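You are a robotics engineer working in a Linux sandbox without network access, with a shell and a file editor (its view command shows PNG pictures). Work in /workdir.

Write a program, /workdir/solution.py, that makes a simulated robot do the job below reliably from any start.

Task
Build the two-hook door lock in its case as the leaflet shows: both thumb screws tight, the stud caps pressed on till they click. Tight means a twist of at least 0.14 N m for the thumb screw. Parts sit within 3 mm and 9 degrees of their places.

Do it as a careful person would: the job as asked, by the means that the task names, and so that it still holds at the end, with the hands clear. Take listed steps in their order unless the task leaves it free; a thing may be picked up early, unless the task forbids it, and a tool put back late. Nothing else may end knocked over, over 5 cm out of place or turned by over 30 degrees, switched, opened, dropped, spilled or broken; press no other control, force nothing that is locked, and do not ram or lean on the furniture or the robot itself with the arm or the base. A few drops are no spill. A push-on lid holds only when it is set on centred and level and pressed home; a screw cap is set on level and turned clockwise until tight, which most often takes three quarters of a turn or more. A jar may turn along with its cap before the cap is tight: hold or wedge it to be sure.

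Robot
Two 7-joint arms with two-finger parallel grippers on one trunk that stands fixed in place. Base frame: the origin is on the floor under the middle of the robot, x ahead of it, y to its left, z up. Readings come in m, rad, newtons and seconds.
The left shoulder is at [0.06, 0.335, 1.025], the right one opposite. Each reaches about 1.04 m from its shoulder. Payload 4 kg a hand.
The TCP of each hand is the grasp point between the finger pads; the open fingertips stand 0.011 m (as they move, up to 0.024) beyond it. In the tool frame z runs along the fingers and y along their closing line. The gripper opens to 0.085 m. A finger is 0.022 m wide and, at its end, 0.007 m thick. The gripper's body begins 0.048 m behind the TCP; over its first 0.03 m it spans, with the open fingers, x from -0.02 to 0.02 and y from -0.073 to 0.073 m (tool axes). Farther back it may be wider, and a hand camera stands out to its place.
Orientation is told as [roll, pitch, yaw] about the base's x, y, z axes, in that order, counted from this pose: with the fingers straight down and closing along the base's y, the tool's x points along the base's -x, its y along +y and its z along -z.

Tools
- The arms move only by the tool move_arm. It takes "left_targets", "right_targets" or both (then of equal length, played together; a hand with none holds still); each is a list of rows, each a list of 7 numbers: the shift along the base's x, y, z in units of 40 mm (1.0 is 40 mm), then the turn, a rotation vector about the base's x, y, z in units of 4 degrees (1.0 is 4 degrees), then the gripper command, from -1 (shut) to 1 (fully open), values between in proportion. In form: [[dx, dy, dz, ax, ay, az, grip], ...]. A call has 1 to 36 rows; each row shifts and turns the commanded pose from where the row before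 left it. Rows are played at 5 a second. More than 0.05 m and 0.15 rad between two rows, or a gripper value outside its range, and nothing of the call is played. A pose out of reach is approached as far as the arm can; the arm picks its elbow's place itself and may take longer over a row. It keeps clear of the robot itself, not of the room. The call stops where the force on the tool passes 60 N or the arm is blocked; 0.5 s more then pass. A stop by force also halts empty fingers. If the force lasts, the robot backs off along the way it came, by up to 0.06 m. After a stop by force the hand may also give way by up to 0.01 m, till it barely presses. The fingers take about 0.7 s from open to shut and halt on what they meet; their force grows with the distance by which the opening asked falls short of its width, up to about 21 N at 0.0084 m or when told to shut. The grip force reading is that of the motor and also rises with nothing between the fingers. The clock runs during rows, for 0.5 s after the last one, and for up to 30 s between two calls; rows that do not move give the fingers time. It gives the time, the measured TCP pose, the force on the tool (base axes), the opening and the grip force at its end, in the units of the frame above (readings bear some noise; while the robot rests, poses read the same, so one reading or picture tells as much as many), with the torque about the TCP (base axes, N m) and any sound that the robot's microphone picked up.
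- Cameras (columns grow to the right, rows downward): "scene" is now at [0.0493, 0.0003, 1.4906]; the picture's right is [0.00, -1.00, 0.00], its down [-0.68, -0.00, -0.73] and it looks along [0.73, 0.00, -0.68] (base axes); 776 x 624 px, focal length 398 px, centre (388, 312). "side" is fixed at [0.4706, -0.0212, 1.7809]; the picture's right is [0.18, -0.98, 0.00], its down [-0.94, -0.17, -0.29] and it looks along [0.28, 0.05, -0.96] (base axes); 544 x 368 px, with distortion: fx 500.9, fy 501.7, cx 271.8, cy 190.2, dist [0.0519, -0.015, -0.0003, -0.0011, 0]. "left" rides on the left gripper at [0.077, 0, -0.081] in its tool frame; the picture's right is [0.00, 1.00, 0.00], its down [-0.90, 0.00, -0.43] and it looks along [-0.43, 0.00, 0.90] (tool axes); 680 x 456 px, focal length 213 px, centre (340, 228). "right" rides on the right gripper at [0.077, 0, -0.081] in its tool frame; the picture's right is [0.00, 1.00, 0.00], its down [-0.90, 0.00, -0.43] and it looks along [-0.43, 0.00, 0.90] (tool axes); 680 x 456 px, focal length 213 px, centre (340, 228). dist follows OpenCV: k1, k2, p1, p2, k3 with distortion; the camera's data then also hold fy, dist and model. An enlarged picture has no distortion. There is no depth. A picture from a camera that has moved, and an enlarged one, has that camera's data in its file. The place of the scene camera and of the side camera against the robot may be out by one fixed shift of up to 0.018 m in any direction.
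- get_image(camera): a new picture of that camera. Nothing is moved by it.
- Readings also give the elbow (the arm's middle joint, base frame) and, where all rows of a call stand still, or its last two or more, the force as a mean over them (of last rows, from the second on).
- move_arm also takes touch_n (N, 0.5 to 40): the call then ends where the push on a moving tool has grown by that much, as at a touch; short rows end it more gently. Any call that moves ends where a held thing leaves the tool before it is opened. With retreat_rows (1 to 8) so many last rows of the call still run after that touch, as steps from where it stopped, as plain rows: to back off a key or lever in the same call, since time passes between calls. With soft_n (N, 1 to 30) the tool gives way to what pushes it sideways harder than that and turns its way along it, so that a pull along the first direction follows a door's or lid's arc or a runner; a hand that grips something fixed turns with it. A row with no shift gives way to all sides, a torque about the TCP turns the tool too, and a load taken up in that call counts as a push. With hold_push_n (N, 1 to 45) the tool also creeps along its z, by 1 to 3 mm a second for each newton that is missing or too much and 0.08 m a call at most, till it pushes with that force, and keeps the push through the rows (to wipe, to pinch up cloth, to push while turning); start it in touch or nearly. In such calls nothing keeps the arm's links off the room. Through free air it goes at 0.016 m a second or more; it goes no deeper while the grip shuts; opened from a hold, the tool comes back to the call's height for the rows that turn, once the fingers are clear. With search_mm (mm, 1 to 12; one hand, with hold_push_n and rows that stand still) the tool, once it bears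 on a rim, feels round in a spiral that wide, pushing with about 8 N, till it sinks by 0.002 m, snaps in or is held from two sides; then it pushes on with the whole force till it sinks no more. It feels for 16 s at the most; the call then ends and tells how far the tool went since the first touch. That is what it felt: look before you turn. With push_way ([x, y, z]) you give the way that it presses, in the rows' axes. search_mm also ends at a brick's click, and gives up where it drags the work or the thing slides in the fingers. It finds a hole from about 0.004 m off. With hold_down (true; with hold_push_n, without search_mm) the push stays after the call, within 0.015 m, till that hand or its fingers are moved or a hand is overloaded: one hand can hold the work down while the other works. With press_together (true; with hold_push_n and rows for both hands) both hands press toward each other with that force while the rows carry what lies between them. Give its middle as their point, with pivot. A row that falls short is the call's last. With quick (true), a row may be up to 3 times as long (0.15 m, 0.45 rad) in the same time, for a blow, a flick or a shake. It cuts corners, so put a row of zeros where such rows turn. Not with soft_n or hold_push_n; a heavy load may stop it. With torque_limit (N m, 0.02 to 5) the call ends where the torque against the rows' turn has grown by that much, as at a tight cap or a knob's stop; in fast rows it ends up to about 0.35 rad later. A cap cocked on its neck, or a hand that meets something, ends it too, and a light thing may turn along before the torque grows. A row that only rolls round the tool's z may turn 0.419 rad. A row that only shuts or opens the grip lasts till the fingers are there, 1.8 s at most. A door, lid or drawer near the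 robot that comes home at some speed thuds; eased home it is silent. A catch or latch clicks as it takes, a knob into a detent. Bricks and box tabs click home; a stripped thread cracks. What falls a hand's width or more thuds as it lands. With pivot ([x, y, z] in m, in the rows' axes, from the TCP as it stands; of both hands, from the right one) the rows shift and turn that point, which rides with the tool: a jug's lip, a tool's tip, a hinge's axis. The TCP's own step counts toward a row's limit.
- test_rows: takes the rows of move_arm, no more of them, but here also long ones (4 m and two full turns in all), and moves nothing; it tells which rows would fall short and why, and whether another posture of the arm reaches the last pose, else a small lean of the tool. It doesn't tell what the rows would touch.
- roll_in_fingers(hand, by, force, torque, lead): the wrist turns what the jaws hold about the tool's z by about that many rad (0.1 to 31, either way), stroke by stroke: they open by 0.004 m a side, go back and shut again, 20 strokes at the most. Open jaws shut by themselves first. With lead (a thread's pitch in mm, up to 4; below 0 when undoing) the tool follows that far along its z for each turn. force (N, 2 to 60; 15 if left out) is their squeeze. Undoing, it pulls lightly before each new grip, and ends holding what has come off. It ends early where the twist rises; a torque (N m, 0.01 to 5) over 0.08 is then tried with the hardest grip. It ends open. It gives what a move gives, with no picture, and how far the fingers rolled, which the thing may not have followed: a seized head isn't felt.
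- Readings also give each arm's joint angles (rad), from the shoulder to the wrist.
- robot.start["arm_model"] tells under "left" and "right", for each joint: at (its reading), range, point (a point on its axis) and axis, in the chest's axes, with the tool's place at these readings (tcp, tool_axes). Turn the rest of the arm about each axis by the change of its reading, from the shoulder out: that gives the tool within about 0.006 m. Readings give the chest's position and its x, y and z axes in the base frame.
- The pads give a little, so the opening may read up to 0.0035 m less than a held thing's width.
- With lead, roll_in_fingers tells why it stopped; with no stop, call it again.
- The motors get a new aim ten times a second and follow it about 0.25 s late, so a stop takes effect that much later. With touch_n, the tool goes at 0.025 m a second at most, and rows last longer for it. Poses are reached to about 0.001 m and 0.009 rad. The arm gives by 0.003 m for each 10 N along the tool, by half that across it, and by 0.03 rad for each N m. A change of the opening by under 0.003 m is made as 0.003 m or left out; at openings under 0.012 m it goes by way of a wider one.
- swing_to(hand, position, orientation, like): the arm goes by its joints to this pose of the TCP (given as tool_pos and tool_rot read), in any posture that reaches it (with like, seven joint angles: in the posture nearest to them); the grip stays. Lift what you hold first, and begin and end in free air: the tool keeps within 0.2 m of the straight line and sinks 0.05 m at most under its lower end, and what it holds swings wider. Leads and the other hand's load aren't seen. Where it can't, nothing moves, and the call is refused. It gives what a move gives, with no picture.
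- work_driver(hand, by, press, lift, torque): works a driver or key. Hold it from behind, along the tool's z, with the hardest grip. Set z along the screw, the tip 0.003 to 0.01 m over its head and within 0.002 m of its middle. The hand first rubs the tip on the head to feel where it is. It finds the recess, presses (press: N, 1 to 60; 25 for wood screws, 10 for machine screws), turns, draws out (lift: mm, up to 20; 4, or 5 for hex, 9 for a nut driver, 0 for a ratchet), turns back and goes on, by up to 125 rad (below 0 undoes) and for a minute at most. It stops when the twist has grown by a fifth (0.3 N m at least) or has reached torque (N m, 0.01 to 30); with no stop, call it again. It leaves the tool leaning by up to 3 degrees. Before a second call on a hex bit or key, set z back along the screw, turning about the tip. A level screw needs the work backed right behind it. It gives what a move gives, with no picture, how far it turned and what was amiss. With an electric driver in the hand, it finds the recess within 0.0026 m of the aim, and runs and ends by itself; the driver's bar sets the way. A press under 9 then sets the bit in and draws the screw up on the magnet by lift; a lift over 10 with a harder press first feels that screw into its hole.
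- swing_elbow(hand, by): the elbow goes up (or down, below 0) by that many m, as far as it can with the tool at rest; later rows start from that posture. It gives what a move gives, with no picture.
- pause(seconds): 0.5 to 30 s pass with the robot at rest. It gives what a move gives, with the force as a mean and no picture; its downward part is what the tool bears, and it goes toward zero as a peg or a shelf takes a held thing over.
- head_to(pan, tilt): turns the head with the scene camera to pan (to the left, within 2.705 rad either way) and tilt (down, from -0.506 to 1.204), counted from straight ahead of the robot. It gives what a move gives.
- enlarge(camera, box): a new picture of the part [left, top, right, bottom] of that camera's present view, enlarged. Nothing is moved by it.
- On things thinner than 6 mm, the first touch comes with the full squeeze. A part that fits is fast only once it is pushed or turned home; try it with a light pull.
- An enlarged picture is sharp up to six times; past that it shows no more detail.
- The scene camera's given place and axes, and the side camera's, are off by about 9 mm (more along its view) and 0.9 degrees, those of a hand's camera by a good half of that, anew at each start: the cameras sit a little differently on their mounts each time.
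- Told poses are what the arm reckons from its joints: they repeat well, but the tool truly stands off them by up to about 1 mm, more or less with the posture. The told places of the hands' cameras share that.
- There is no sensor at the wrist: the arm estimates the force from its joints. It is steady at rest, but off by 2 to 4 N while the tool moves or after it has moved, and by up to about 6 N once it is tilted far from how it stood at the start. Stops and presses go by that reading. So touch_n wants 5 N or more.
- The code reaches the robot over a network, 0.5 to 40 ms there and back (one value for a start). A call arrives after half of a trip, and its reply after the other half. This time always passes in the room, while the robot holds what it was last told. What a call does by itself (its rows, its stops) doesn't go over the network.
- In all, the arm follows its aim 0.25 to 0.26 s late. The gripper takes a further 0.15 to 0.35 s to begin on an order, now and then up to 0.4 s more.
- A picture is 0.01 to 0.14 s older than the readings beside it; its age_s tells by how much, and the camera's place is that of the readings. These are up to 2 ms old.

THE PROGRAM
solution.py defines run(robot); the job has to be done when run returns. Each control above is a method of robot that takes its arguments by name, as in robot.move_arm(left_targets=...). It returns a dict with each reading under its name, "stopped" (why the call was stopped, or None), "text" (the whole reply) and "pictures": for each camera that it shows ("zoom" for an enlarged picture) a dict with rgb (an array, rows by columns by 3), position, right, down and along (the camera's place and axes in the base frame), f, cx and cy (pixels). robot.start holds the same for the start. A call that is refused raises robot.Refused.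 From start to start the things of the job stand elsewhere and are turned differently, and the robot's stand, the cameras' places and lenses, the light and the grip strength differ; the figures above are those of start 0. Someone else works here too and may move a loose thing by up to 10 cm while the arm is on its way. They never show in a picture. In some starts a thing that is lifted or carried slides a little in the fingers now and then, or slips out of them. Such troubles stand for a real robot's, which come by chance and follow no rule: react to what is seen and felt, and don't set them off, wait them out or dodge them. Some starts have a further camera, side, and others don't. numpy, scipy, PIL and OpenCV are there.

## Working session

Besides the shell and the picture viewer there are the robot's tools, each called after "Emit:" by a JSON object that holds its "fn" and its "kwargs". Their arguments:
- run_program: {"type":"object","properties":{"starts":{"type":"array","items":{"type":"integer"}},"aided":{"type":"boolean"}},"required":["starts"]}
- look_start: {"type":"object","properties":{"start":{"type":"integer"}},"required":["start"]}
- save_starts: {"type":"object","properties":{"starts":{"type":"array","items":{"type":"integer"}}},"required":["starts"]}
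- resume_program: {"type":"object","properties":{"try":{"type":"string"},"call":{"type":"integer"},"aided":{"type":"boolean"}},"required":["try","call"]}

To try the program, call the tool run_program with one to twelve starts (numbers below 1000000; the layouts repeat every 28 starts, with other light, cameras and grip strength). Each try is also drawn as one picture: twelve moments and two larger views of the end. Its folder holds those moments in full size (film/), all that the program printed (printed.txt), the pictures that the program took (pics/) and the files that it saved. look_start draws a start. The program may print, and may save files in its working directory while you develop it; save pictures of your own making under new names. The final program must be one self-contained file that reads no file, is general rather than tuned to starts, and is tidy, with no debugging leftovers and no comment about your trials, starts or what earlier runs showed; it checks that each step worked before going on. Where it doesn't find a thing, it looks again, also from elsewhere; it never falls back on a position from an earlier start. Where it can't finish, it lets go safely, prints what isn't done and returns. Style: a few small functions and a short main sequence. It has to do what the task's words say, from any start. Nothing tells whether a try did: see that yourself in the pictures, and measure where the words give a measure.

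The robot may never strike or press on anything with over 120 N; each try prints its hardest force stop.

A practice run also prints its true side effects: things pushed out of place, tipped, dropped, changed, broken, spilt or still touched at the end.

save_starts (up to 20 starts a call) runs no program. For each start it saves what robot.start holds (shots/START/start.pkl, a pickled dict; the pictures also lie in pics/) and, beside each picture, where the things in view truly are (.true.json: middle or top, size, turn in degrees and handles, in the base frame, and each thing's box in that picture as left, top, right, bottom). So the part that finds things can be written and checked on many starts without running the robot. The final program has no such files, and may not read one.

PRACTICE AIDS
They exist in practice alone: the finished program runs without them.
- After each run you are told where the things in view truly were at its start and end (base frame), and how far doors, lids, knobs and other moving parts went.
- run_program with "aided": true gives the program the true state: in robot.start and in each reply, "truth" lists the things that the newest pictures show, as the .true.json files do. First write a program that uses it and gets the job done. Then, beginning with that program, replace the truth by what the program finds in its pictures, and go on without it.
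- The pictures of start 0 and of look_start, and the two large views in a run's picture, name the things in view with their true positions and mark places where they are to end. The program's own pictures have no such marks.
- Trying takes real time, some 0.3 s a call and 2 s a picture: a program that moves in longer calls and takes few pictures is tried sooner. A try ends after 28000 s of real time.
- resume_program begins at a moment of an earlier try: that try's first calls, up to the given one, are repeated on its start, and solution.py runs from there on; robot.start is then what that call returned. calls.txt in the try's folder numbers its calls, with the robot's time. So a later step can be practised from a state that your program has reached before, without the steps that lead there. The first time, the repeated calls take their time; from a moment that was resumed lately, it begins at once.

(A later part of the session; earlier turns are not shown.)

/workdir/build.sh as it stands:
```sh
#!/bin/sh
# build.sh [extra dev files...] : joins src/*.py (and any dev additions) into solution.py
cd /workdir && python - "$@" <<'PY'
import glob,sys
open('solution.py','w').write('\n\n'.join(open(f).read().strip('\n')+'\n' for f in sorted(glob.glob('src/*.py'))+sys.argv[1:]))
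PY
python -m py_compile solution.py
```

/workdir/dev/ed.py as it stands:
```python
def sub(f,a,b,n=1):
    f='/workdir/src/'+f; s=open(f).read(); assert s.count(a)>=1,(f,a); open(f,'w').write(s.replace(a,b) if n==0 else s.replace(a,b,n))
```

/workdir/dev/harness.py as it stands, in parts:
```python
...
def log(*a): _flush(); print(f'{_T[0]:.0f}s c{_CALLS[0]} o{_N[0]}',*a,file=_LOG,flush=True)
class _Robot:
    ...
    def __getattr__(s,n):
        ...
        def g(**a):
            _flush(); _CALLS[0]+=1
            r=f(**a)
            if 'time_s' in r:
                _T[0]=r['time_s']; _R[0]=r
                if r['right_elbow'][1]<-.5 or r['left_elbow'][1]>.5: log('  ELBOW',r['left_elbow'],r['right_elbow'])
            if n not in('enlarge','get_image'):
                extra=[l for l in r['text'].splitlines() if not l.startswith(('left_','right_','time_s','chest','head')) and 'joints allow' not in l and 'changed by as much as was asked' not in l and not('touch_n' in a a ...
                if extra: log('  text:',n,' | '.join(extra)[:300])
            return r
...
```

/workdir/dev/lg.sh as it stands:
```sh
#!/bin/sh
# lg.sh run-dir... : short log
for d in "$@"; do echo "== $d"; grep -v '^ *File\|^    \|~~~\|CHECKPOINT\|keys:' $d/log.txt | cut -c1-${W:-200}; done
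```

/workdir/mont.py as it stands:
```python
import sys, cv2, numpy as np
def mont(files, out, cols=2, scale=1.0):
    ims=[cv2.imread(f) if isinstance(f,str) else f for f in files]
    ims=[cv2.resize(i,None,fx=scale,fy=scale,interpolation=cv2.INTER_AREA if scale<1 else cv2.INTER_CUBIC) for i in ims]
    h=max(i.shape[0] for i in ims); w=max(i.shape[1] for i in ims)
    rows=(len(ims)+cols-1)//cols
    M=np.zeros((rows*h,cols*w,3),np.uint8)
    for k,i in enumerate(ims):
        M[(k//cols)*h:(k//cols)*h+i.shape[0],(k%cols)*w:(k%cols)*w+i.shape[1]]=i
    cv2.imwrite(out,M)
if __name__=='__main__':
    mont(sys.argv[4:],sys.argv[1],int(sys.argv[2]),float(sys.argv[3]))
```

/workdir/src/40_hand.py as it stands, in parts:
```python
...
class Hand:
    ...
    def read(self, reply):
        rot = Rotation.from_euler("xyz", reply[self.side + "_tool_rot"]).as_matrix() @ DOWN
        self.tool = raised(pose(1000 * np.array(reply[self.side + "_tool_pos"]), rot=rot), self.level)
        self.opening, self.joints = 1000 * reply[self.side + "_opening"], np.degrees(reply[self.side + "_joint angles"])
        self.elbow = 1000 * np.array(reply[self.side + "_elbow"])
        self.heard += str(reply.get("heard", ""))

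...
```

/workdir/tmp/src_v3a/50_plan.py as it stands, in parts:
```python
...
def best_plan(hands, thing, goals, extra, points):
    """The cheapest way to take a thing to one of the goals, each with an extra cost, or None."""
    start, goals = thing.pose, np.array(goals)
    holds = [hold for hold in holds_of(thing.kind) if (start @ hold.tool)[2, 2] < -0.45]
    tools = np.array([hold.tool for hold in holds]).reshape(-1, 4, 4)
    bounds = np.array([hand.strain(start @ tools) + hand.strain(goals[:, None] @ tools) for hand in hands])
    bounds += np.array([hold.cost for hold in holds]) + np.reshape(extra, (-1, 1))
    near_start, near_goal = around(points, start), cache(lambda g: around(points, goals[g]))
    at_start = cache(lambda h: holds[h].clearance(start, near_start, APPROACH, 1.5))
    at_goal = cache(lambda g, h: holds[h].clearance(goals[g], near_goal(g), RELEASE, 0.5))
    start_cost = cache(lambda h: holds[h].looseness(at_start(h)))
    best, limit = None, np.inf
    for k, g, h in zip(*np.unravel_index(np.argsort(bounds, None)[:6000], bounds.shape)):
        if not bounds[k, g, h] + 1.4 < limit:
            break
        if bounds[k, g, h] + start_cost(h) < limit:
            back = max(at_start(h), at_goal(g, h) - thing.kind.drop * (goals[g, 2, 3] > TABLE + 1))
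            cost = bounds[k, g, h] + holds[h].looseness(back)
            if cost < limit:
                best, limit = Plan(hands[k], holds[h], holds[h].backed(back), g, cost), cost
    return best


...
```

```bash
cd /workdir/dev; python - <<'E'
from ed import sub
sub('50_plan.py','''np.argsort(bounds, None)[:6000], bounds.shape)):
        if not bounds[k, g, h] + 1.4 < limit:''','''np.argsort(bounds, None), bounds.shape)):
        if not bounds[k, g, h] + 1.4 < limit or at_goal.cache_info().currsize > 2000:''')
E
cd ..; python dev/mock.py 8 6
```

```text
The lock is built.
8 site [ 660. -130.] 70 case:r62/0/4>TABLE plun:r42/10/8 dete:r18/0/1 guid:r18/0/2 guid:l18/0/5>TABLE guid:r18/0/3 hub:r34.8/0/3 hook:r22/0/2 hook:l22/10/4 bar:r13/20/7 face:r4/0/1 cove:l6/4/17>TABLE cove:r58/0/4 scre:r19.8/0/1 scre:r19.8/-10/3 back:r48/0/1 spin:r8/10/3 leve:r37.4982/40/23>TABLE leve:r19/0/1 cyli:r17/0/1 hand:r14/0/1 cap:r14/20/4 cap:r14/20/4 robot 818s cpu 35s {('case', 0), ('detent', 1), ('case', 'screw'), ('plunger', 4), ('stand', 'spindle')}
The lock is built.
6 site [ 693.8 -199.9] -88 plun:r12/0/2 dete:l16/40/11 guid:r18/0/2 guid:r18/20/7 hub:r34.8/0/6 hook:r22/0/2 hook:r5/-20/12 bar:r13/-9/5 face:r4/0/1 cove:r58/40/10 scre:r19.8/0/1 scre:r19.8/0/2 back:r48/0/1 spin:r8/10/3 leve:r40.5/20/9>TABLE leve:r19/0/1 cyli:r17/0/1 hand:r14/0/1 cap:r14/0/1 cap:r14/10/3 robot 690s cpu 27s {('case', 0), ('case', 'screw'), ('plunger', 1), ('faceplate', 3), ('stand', 'spindle')}
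```

```bash
cd /workdir; sed -i "s/if r\['right_elbow'\]\[1\]<-.5 or r\['left_elbow'\]\[1\]>.5: log('  ELBOW',r\['left_elbow'\],r\['right_elbow'\])/if _B[0] and hasattr(_B[0],'hands') and -1e3*r['right_elbow'][1]>_B[0].hands[1].bound+10: log('  ELBOW',r['right_elbow'],_B[0].hands[1].bound)/" dev/harness.py
python - <<'E'
f='/workdir/dev/harness.py'; s=open(f).read()
s=s.replace("and 'joints allow' not in l","and 'joints allow' not in l and not l.startswith(('hardest press','stops so far')) and n!='swing_elbow'")
s=s.replace("_SV=[0]\n","_SV=[0]\n_wrap(Hand,'call',lambda h,c,**a:c=='swing_elbow' and log('   tuck',h.side,h.elbow.round()))\n")
open(f,'w').write(s)
E
grep -n "ELBOW\|tuck" dev/harness.py; ./build.sh dev/harness.py
```

```text
23:                if _B[0] and hasattr(_B[0],'hands') and -1e3*r['right_elbow'][1]>_B[0].hands[1].bound+10: log('  ELBOW',r['right_elbow'],_B[0].hands[1].bound)
68:_wrap(Hand,'call',lambda h,c,**a:c=='swing_elbow' and log('   tuck',h.side,h.elbow.round()))
```

Emit:
{"fn": "run_program", "kwargs": {"starts": [14,15,16,17]}}

```text
start 14: the program ran to its end; ended at 1696 s after 736 calls; force stops 0; side effects: none; picture: runs/022_start14/film.png
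truly, at the start (base frame, m): lock case middle [0.676, -0.07, 0.754], turned -93.0 degrees; lock hook middle [0.558, 0.042, 0.748], turned -9.0 degrees; guide block middle [0.663, 0.118, 0.748], turned 34.0 degrees; lock hook middle [0.586, 0.275, 0.748], turned -151.0 degrees; guide block middle [0.512, 0.272, 0.748], turned -159.0 degrees; drive hub middle [0.526, 0.203, 0.748], turned 81.0 degrees; strike plunger middle [0.572, 0.383, 0.745], turned -139.0 degrees; detent block middle [0.528, 0.347, 0.747], turned -23.0 degrees; drive bar middle [0.698, 0.205, 0.753], turned -90.0 degrees; faceplate middle [0.553, -0.137, 0.749], turned -95.0 degrees; lock cover middle [0.775, 0.205, 0.764], turned -90.0 degrees; square spindle middle [0.785, -0.355, 0.765], turned -90.0 degrees; backplate middle [0.707, -0.315, 0.744], turned -95.0 degrees; key cylinder middle [0.568, -0.4, 0.751], turned -135.0 degrees; thumb lever middle [0.789, -0.053, 0.748], turned 31.0 degrees; pull handle middle [0.616, -0.411, 0.761], turned -88.0 degrees
truly, at the end (base frame, m): lock case middle [0.631, 0.01, 0.754], turned 100.0 degrees; lock hook middle [0.657, -0.039, 0.751], turned 100.0 degrees; guide block middle [0.614, -0.025, 0.751], turned 100.0 degrees; lock hook middle [0.637, 0.075, 0.751], turned 101.0 degrees; guide block middle [0.602, 0.038, 0.751], turned -80.0 degrees; drive hub middle [0.63, 0.01, 0.751], turned 99.0 degrees; strike plunger middle [0.656, -0.014, 0.748], turned 100.0 degrees; detent block middle [0.637, 0.04, 0.75], turned -81.0 degrees; drive bar middle [0.619, 0.008, 0.755], turned 100.0 degrees; faceplate middle [0.647, 0.014, 0.752], turned 100.0 degrees; lock cover middle [0.629, 0.01, 0.775], turned 100.0 degrees; square spindle middle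 [0.635, 0.011, 0.764], turned -81.0 degrees; backplate middle [0.626, 0.009, 0.768], turned 100.0 degrees; key cylinder middle [0.64, -0.021, 0.775], turned 100.0 degrees; thumb lever middle [0.634, 0.022, 0.781], turned 100.0 degrees; pull handle middle [0.613, 0.007, 0.794], turned 100.0 degrees
Trouble: the screw is not tight.
The lock is built.

start 15: the program ran to its end; ended at 1101 s after 650 calls; force stops 0; side effects: none; picture: runs/022_start15/film.png
truly, at the start (base frame, m): lock case middle [0.682, -0.043, 0.754], turned 91.0 degrees; lock hook middle [0.757, 0.449, 0.748], turned -82.0 degrees; guide block middle [0.602, 0.482, 0.748], turned 89.0 degrees; lock hook middle [0.553, 0.33, 0.748], turned 40.0 degrees; guide block middle [0.642, 0.119, 0.748], turned -147.0 degrees; drive hub middle [0.607, 0.163, 0.748], turned -126.0 degrees; strike plunger middle [0.845, 0.35, 0.745], turned 179.0 degrees; detent block middle [0.573, 0.415, 0.747], turned -4.0 degrees; drive bar middle [0.666, 0.312, 0.753], turned -115.0 degrees; faceplate middle [0.529, 0.037, 0.749], turned -91.0 degrees; lock cover middle [0.736, 0.28, 0.764], turned -115.0 degrees; square spindle middle [0.785, -0.255, 0.765], turned -90.0 degrees; backplate middle [0.695, -0.312, 0.744], turned -3.0 degrees; key cylinder middle [0.626, -0.384, 0.751], turned -16.0 degrees; thumb lever middle [0.777, -0.051, 0.748], turned 102.0 degrees; pull handle middle [0.805, 0.058, 0.761], turned 90.0 degrees
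truly, at the end (base frame, m): lock case middle [0.611, -0.011, 0.754], turned -70.0 degrees; lock hook middle [0.757, 0.449, 0.748], turned -82.0 degrees; guide block middle [0.602, 0.482, 0.748], turned 89.0 degrees; lock hook middle [0.553, 0.33, 0.748], turned 40.0 degrees; guide block middle [0.642, 0.119, 0.748], turned -147.0 degrees; drive hub middle [0.607, 0.163, 0.748], turned -126.0 degrees; strike plunger middle [0.845, 0.35, 0.745], turned 179.0 degrees; detent block middle [0.573, 0.415, 0.747], turned -4.0 degrees; drive bar middle [0.666, 0.312, 0.753], turned -115.0 degrees; faceplate middle [0.529, 0.037, 0.749], turned -91.0 degrees; lock cover middle [0.736, 0.28, 0.764], turned -115.0 degrees; square spindle middle [0.785, -0.255, 0.765], turned -90.0 degrees; backplate middle [0.695, -0.312, 0.744], turned -3.0 degrees; key cylinder middle [0.689, -0.391, 0.751], turned -19.0 degrees; thumb lever middle [0.777, -0.051, 0.748], turned 102.0 degrees; pull handle middle [0.805, 0.058, 0.761], turned 90.0 degrees
Trouble: the plunger lies another way up.
Trouble: the plunger lies another way up.
Trouble: the plunger lies another way up.
Trouble: the plunger lies another way up.
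Trouble: the cylinder is not where it was.
Trouble: the plunger lies another way up.
Trouble: the plunger lies another way up.
Trouble: the plunger lies another way up.
Trouble: the plunger lies another way up.
Trouble: the plunger lies another way up.
Not done: fit the plunger, fit the detent, fit the guide, fit the guide, fit the hub, fit the hook, fit the hook, fit the bar, fit the faceplate, fit the cover, fit the screw, fit the screw, tighten the screws, fit the backplate, fit the spindle, fit the lever, fit the cylinder, fit the handle, fit the cap, fit the cap.

start 16: the program ran to its end; ended at 1795 s after 826 calls; force stops 0; side effects: none; picture: runs/022_start16/film.png
truly, at the start (base frame, m): lock case middle [0.677, 0.0, 0.754], turned -93.0 degrees; lock hook middle [0.583, 0.177, 0.748], turned -173.0 degrees; guide block middle [0.557, 0.406, 0.748], turned -127.0 degrees; lock hook middle [0.752, 0.09, 0.748], turned 167.0 degrees; guide block middle [0.8, 0.046, 0.748], turned -170.0 degrees; drive hub middle [0.661, 0.366, 0.748], turned 74.0 degrees; strike plunger middle [0.523, 0.166, 0.745], turned -176.0 degrees; detent block middle [0.54, 0.326, 0.747], turned 58.0 degrees; drive bar middle [0.649, 0.228, 0.753], turned -88.0 degrees; faceplate middle [0.581, -0.038, 0.749], turned -76.0 degrees; lock cover middle [0.767, 0.297, 0.763], turned -98.0 degrees; square spindle middle [0.785, -0.355, 0.765], turned -90.0 degrees; backplate middle [0.717, -0.248, 0.744], turned -91.0 degrees; key cylinder middle [0.554, -0.225, 0.751], turned -104.0 degrees; thumb lever middle [0.746, -0.444, 0.748], turned 154.0 degrees; pull handle middle [0.643, -0.295, 0.761], turned -93.0 degrees
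truly, at the end (base frame, m): lock case middle [0.65, -0.01, 0.754], turned 100.0 degrees; lock hook middle [0.676, -0.06, 0.751], turned 100.0 degrees; guide block middle [0.632, -0.047, 0.751], turned -80.0 degrees; lock hook middle [0.655, 0.055, 0.751], turned 100.0 degrees; guide block middle [0.622, 0.017, 0.751], turned -80.0 degrees; drive hub middle [0.65, -0.011, 0.751], turned 100.0 degrees; strike plunger middle [0.675, -0.035, 0.748], turned 100.0 degrees; detent block middle [0.656, 0.02, 0.75], turned -80.0 degrees; drive bar middle [0.639, -0.013, 0.755], turned 100.0 degrees; faceplate middle [0.666, -0.008, 0.752], turned 100.0 degrees; lock cover middle [0.648, -0.011, 0.775], turned 100.0 degrees; square spindle middle [0.656, -0.01, 0.764], turned 10.0 degrees; backplate middle [0.645, -0.012, 0.768], turned 100.0 degrees; key cylinder middle [0.658, -0.042, 0.775], turned 101.0 degrees; thumb lever middle [0.654, 0.001, 0.781], turned 100.0 degrees; pull handle middle [0.632, -0.014, 0.794], turned -80.0 degrees
Trouble: the case slipped out of the fingers.
Trouble: the case slipped out of the fingers.
Trouble: the detent slipped out of the fingers.
Trouble: the spindle slipped out of the fingers.
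The lock is built.

start 17: the program ran to its end; ended at 1739 s after 816 calls; force stops 0; side effects: none; picture: runs/022_start17/film.png
truly, at the start (base frame, m): lock case middle [0.694, 0.005, 0.754], turned -167.0 degrees; lock hook middle [0.636, 0.29, 0.748], turned 27.0 degrees; guide block middle [0.762, 0.144, 0.748], turned 42.0 degrees; lock hook middle [0.669, 0.439, 0.748], turned 92.0 degrees; guide block middle [0.595, 0.182, 0.748], turned 147.0 degrees; drive hub middle [0.589, 0.12, 0.748], turned -2.0 degrees; strike plunger middle [0.562, 0.282, 0.745], turned -28.0 degrees; detent block middle [0.568, 0.34, 0.747], turned -119.0 degrees; drive bar middle [0.705, 0.325, 0.753], turned -91.0 degrees; faceplate middle [0.508, 0.07, 0.749], turned 95.0 degrees; lock cover middle [0.782, 0.324, 0.764], turned -91.0 degrees; square spindle middle [0.785, -0.255, 0.765], turned -90.0 degrees; backplate middle [0.716, -0.19, 0.744], turned -91.0 degrees; key cylinder middle [0.839, -0.372, 0.751], turned -71.0 degrees; thumb lever middle [0.766, -0.365, 0.748], turned -74.0 degrees; pull handle middle [0.543, -0.381, 0.761], turned -92.0 degrees
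truly, at the end (base frame, m): lock case middle [0.644, 0.014, 0.754], turned 60.0 degrees; lock hook middle [0.632, -0.041, 0.751], turned 59.0 degrees; guide block middle [0.64, 0.053, 0.751], turned -120.0 degrees; lock hook middle [0.691, 0.06, 0.751], turned 59.0 degrees; guide block middle [0.608, -0.002, 0.751], turned 60.0 degrees; drive hub middle [0.644, 0.014, 0.751], turned 59.0 degrees; strike plunger middle [0.646, -0.021, 0.748], turned 58.0 degrees; detent block middle [0.668, 0.034, 0.75], turned -121.0 degrees; drive bar middle [0.634, 0.02, 0.755], turned 59.0 degrees; faceplate middle [0.658, 0.005, 0.752], turned 60.0 degrees; lock cover middle [0.643, 0.014, 0.775], turned 60.0 degrees; square spindle middle [0.649, 0.011, 0.764], turned -30.0 degrees; backplate middle [0.64, 0.016, 0.768], turned 60.0 degrees; key cylinder middle [0.63, -0.015, 0.775], turned -120.0 degrees; thumb lever middle [0.654, 0.02, 0.781], turned 60.0 degrees; pull handle middle [0.628, 0.022, 0.794], turned 60.0 degrees
Trouble: the screw is not where it was.
Trouble: the cylinder slipped out of the fingers.
Trouble: the handle slipped out of the fingers.
The lock is built.
```

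```bash
cd /workdir; W=200 dev/lg.sh runs/022_start15 | head -60; tail -1 runs/022_start1[4-7]/log.txt
```

```text
== runs/022_start15
0s c0 o0 STEP 1 get_ready
8s c1 o0    tuck left [ 203.  406. 1413.]
16s c3 o0    tuck right [ 204. -405. 1413.]
18s c5 o0    tuck left [ 230.  397. 1404.]
20s c7 o0    tuck left [ 256.  385. 1393.]
25s c16 o0    gauge 0.86
35s c20 o0    tuck right [ 229. -397. 1404.]
37s c22 o0    tuck right [ 251. -386. 1395.]
42s c31 o0    gauge 0.76
42s c31 o0 STEP 2 survey
65s c55 o0 SURVEY wanted 22 found 22
65s c55 o0 STEP 3 set_up_case
65s c55 o0 PICK case [683.9 -41.2 740. ] [ 0.  0. 91.]
98s c60 o1    fit locate case 0.55 [-2.  -0.9 -0.1  0.   0.  -0.3]
103s c63 o1    reach True level 0.0->0.2 gap 2.5 off [ 0.1 -0.5 -0.3  0.3  0.1  0.1]
106s c65 o1   picked right 62 open 62.0 cost 4.3 stance [ 682.  -42.  795. -269.   -0.    0.] goal [610. -10. 740.] [  0.   0. -70.]
106s c65 o1   SETDOWN case [610. -10. 740.] [  0.   0. -70.]
120s c69 o2    fit locate_in_hand case 0.58 [ 0.5  0.  -0.1  0.   0.2  0.1] | 0.58 [ 0.5  0.  -0.1  0.   0.2  0.1] | 0.56 [ 0.5 -0.   0.3 -0.   0.5  0.1]
128s c73 o2 STEP 4 fit_part plunger
128s c73 o2 PICK plunger [847.2 351.  740. ] [  0.    0.  179.3]
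144s c81 o3    fit locate plunger 0.48 [-1.8  0.  -0.4  0.   0.   0.5] | 0.61 [  4.1   0.2   5.9  -1.2 -90.   -0.1]
144s c81 o3 TROUBLE the plunger lies another way up
167s c107 o3 PICK plunger [851.3 351.2 745.9] [-126.9    0.9  126.9]
176s c111 o4    fit locate plunger 0.48 [-0.7  0.2 -0.3  0.   0.   0.9] | 0.56 [-5.9 -0.1 -6.2  1.  90.   0.4]
176s c111 o4 TROUBLE the plunger lies another way up
192s c133 o4 SURVEY wanted ['faceplate', 'rack'] found [('faceplate', '[535.5  38.  740. ] [ -0.   -0.  -90.7]'), ('rack', '[715.1 290.8 740. ] [ 0.   0.  65.1]')]
215s c140 o5    fit locate faceplate 0.93 [-2.1 -0.4 -0.1  0.   0.  -0.1] | 0.93 [-2.1 -0.4 -0.1  0.   0.  -0. ]
215s c140 o5 PICK plunger [845.5 351.  739.7] [  0.    0.  179.6]
230s c146 o6    fit locate plunger 0.50 [-0.3  0.  -0.3  0.   0.   0.2] | 0.59 [  5.6   0.2   6.2  -1.  -90.   -0.4]
230s c146 o6 TROUBLE the plunger lies another way up
247s c168 o6 PICK plunger [851.1 351.3 745.9] [-126.8    1.   126.8]
253s c169 o6    tuck right [ 205. -395. 1414.]
258s c173 o7    fit locate plunger 0.48 [-0.5  0.1 -0.3  0.  -0.   1.2] | 0.53 [-5.6 -0.3 -6.2  0.8 90.   0.7]
258s c173 o7 TROUBLE the plunger lies another way up
280s c199 o7 SURVEY wanted 21 found 21
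315s c204 o8    fit locate cover 0.87 [-2.  -1.2 -1.7 -0.3 -0.1 -0. ] | 0.87 [-2.  -1.2 -1.7 -0.3 -0.1 -0. ]
330s c210 o9    fit locate backplate 0.85 [-2.3 -0.3  0.6  0.   0.   0.3] | 0.85 [-2.3 -0.3  0.6  0.   0.   0.3]
334s c212 o10    fit locate spindle 0.63 [-3.2  0.2  0.   0.   0.   0.4] | 0.63 [-3.2  0.2  0.   0.   0.   0.4]
338s c213 o10    tuck right [ 206. -390. 1415.]
344s c217 o11    fit locate handle 0.80 [-2.1  0.2  0.   0.   0.   0. ] | 0.80 [-2.1  0.2  0.   0.   0.   0. ]
359s c223 o12    fit locate hook 0.67 [-1.  -0.8 -0.1  0.   0.  -0. ] | 0.67 [-1.  -0.8 -0.1  0.   0.  -0. ]
370s c228 o13    fit locate plunger 0.52 [-2.2 -0.9 -0.4  0.   0.   0.7] | 0.54 [-2.1 -0.9 -0.3  0.   0.   1. ]
377s c232 o14    fit locate hub 0.74 [ 1.6 -0.7 -0.2  0.   0.  -0.1] | 0.74 [ 1.6 -0.7 -0.2  0.   0.  -0.1]
388s c238 o15    fit locate lever 0.67 [-3.2 -0.4  0.2  0.   0.  -0.2] | 0.67 [-3.2 -0.4  0.2  0.   0.  -0.2]
397s c240 o15    tuck right [ 205. -392. 1415.]
406s c245 o16    fit locate detent 0.78 [-1.6 -1.2  0.2  0.   0.   1.1] | 0.78 [-1.6 -1.2  0.2  0.   0.   1.1]
418s c249 o16    tuck right [ 230. -384. 1406.]
422s c253 o17    fit locate screw 0.65 [-2.7 -1.2 -0.   0.   0.  -0.8] | 0.65 [-2.7 -1.2 -0.   0.   0.  -0.8]
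425s c255 o18    fit locate screw 0.65 [-2.2 -0.9 -0.1  0.   0.  -0.2] | 0.65 [-2.2 -0.9 -0.1  0.   0.  20.8]
442s c262 o19    fit locate guide 0.84 [-2.  -0.6  0.   0.   0.   1.1] | 0.84 [-2.  -0.6  0.   0.   0.   1.1]
467s c272 o20    fit locate cap 0.62 [ 0.7 -0.4  0.1  0.   0.   0.2] | 0.62 [ 0.7 -0.4  0.1  0.   0.   0.2]
485s c280 o21    fit locate bar 0.91 [-1.7 -1.9  1.3 -0.5 -0.3  0. ] | 0.91 [-1.7 -1.9  1.3 -0.5 -0.3  0. ]
495s c284 o22    fit locate hook 0.73 [-1.1 -0.8 -0.2  0.   0.  -0.1] | 0.73 [-1.1 -0.8 -0.2  0.   0.  -0.1]
505s c288 o23    fit locate guide 0.84 [-1.3 -0.5  0.1  0.   0.  -0.4] | 0.84 [-1.3 -0.5  0.1  0.   0.  -0.4]
523s c293 o23    tuck right [ 275. -399. 1380.]
526s c295 o23    tuck right [ 368. -393. 1304.]
527s c297 o24    fit locate cylinder -0.02 [ 1.4 -0.5  0.   0.   0.  -0.3] | -0.02 [  8.5  -7.  -13.5 -31.2  98.7 -87.3]
527s c297 o24 TROUBLE the cylinder is not where it was
552s c322 o24 SURVEY wanted ['faceplate', 'cylinder', 'rack'] found [('cylinder', '[ 688.2 -391.3  762. ] [166.1  69.4   0. ]'), ('rack', '[715.3 290.9 740. ] [ 0.   0.  65.1]')]tail: option used in invalid context -- 1
```

View /workdir/runs/022_start14/film.png

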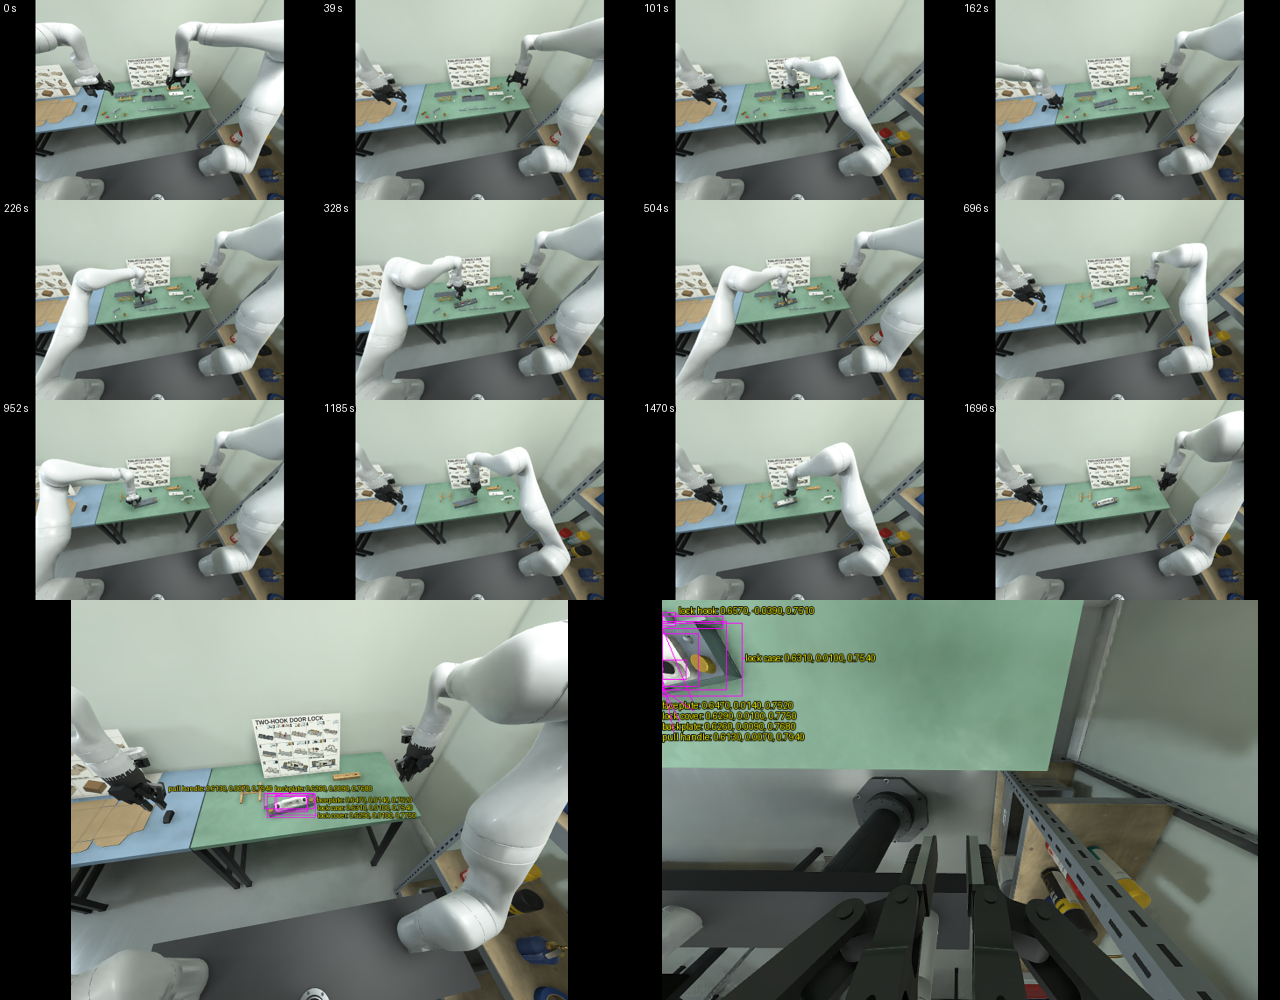

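```bash
cd /workdir; python mont.py tmp/m.png 3 0.8 runs/022_start15/o003.jpg runs/022_start15/o004.jpg runs/022_start15/o006.jpg runs/022_start15/o007.jpg runs/022_start15/o013.jpg runs/022_start15/o024.jpg; for k in 14 16 17; do tail -n1 runs/022_start$k/log.txt; done; cat dev/refit.py
```

```text
1696s c736 o115 END real 2899 cpu 49
1795s c826 o115 END real 3047 cpu 76
1739s c816 o117 END real 2935 cpu 69
import sys,pickle,glob; sys.path.insert(0,'/workdir/dev')
from lib import *
def shape_of(n): return SHAPES[n] if isinstance(n,str) else Assembly([(SHAPES[k],T) for k,T in n])
def view_of(d): return View(cv2.imdecode(d['rgb'],1).astype(np.float32)/.7,d['f'],d['centre'],d['camera'],d['tool'],d['boxes'])
def load(f):
    d=pickle.load(open(f,'rb')); d['view']=view_of(d); d['others']=[(shape_of(n),T) for n,T in d['others']]; d['shape']=shape_of(d['name'])
    return d
```

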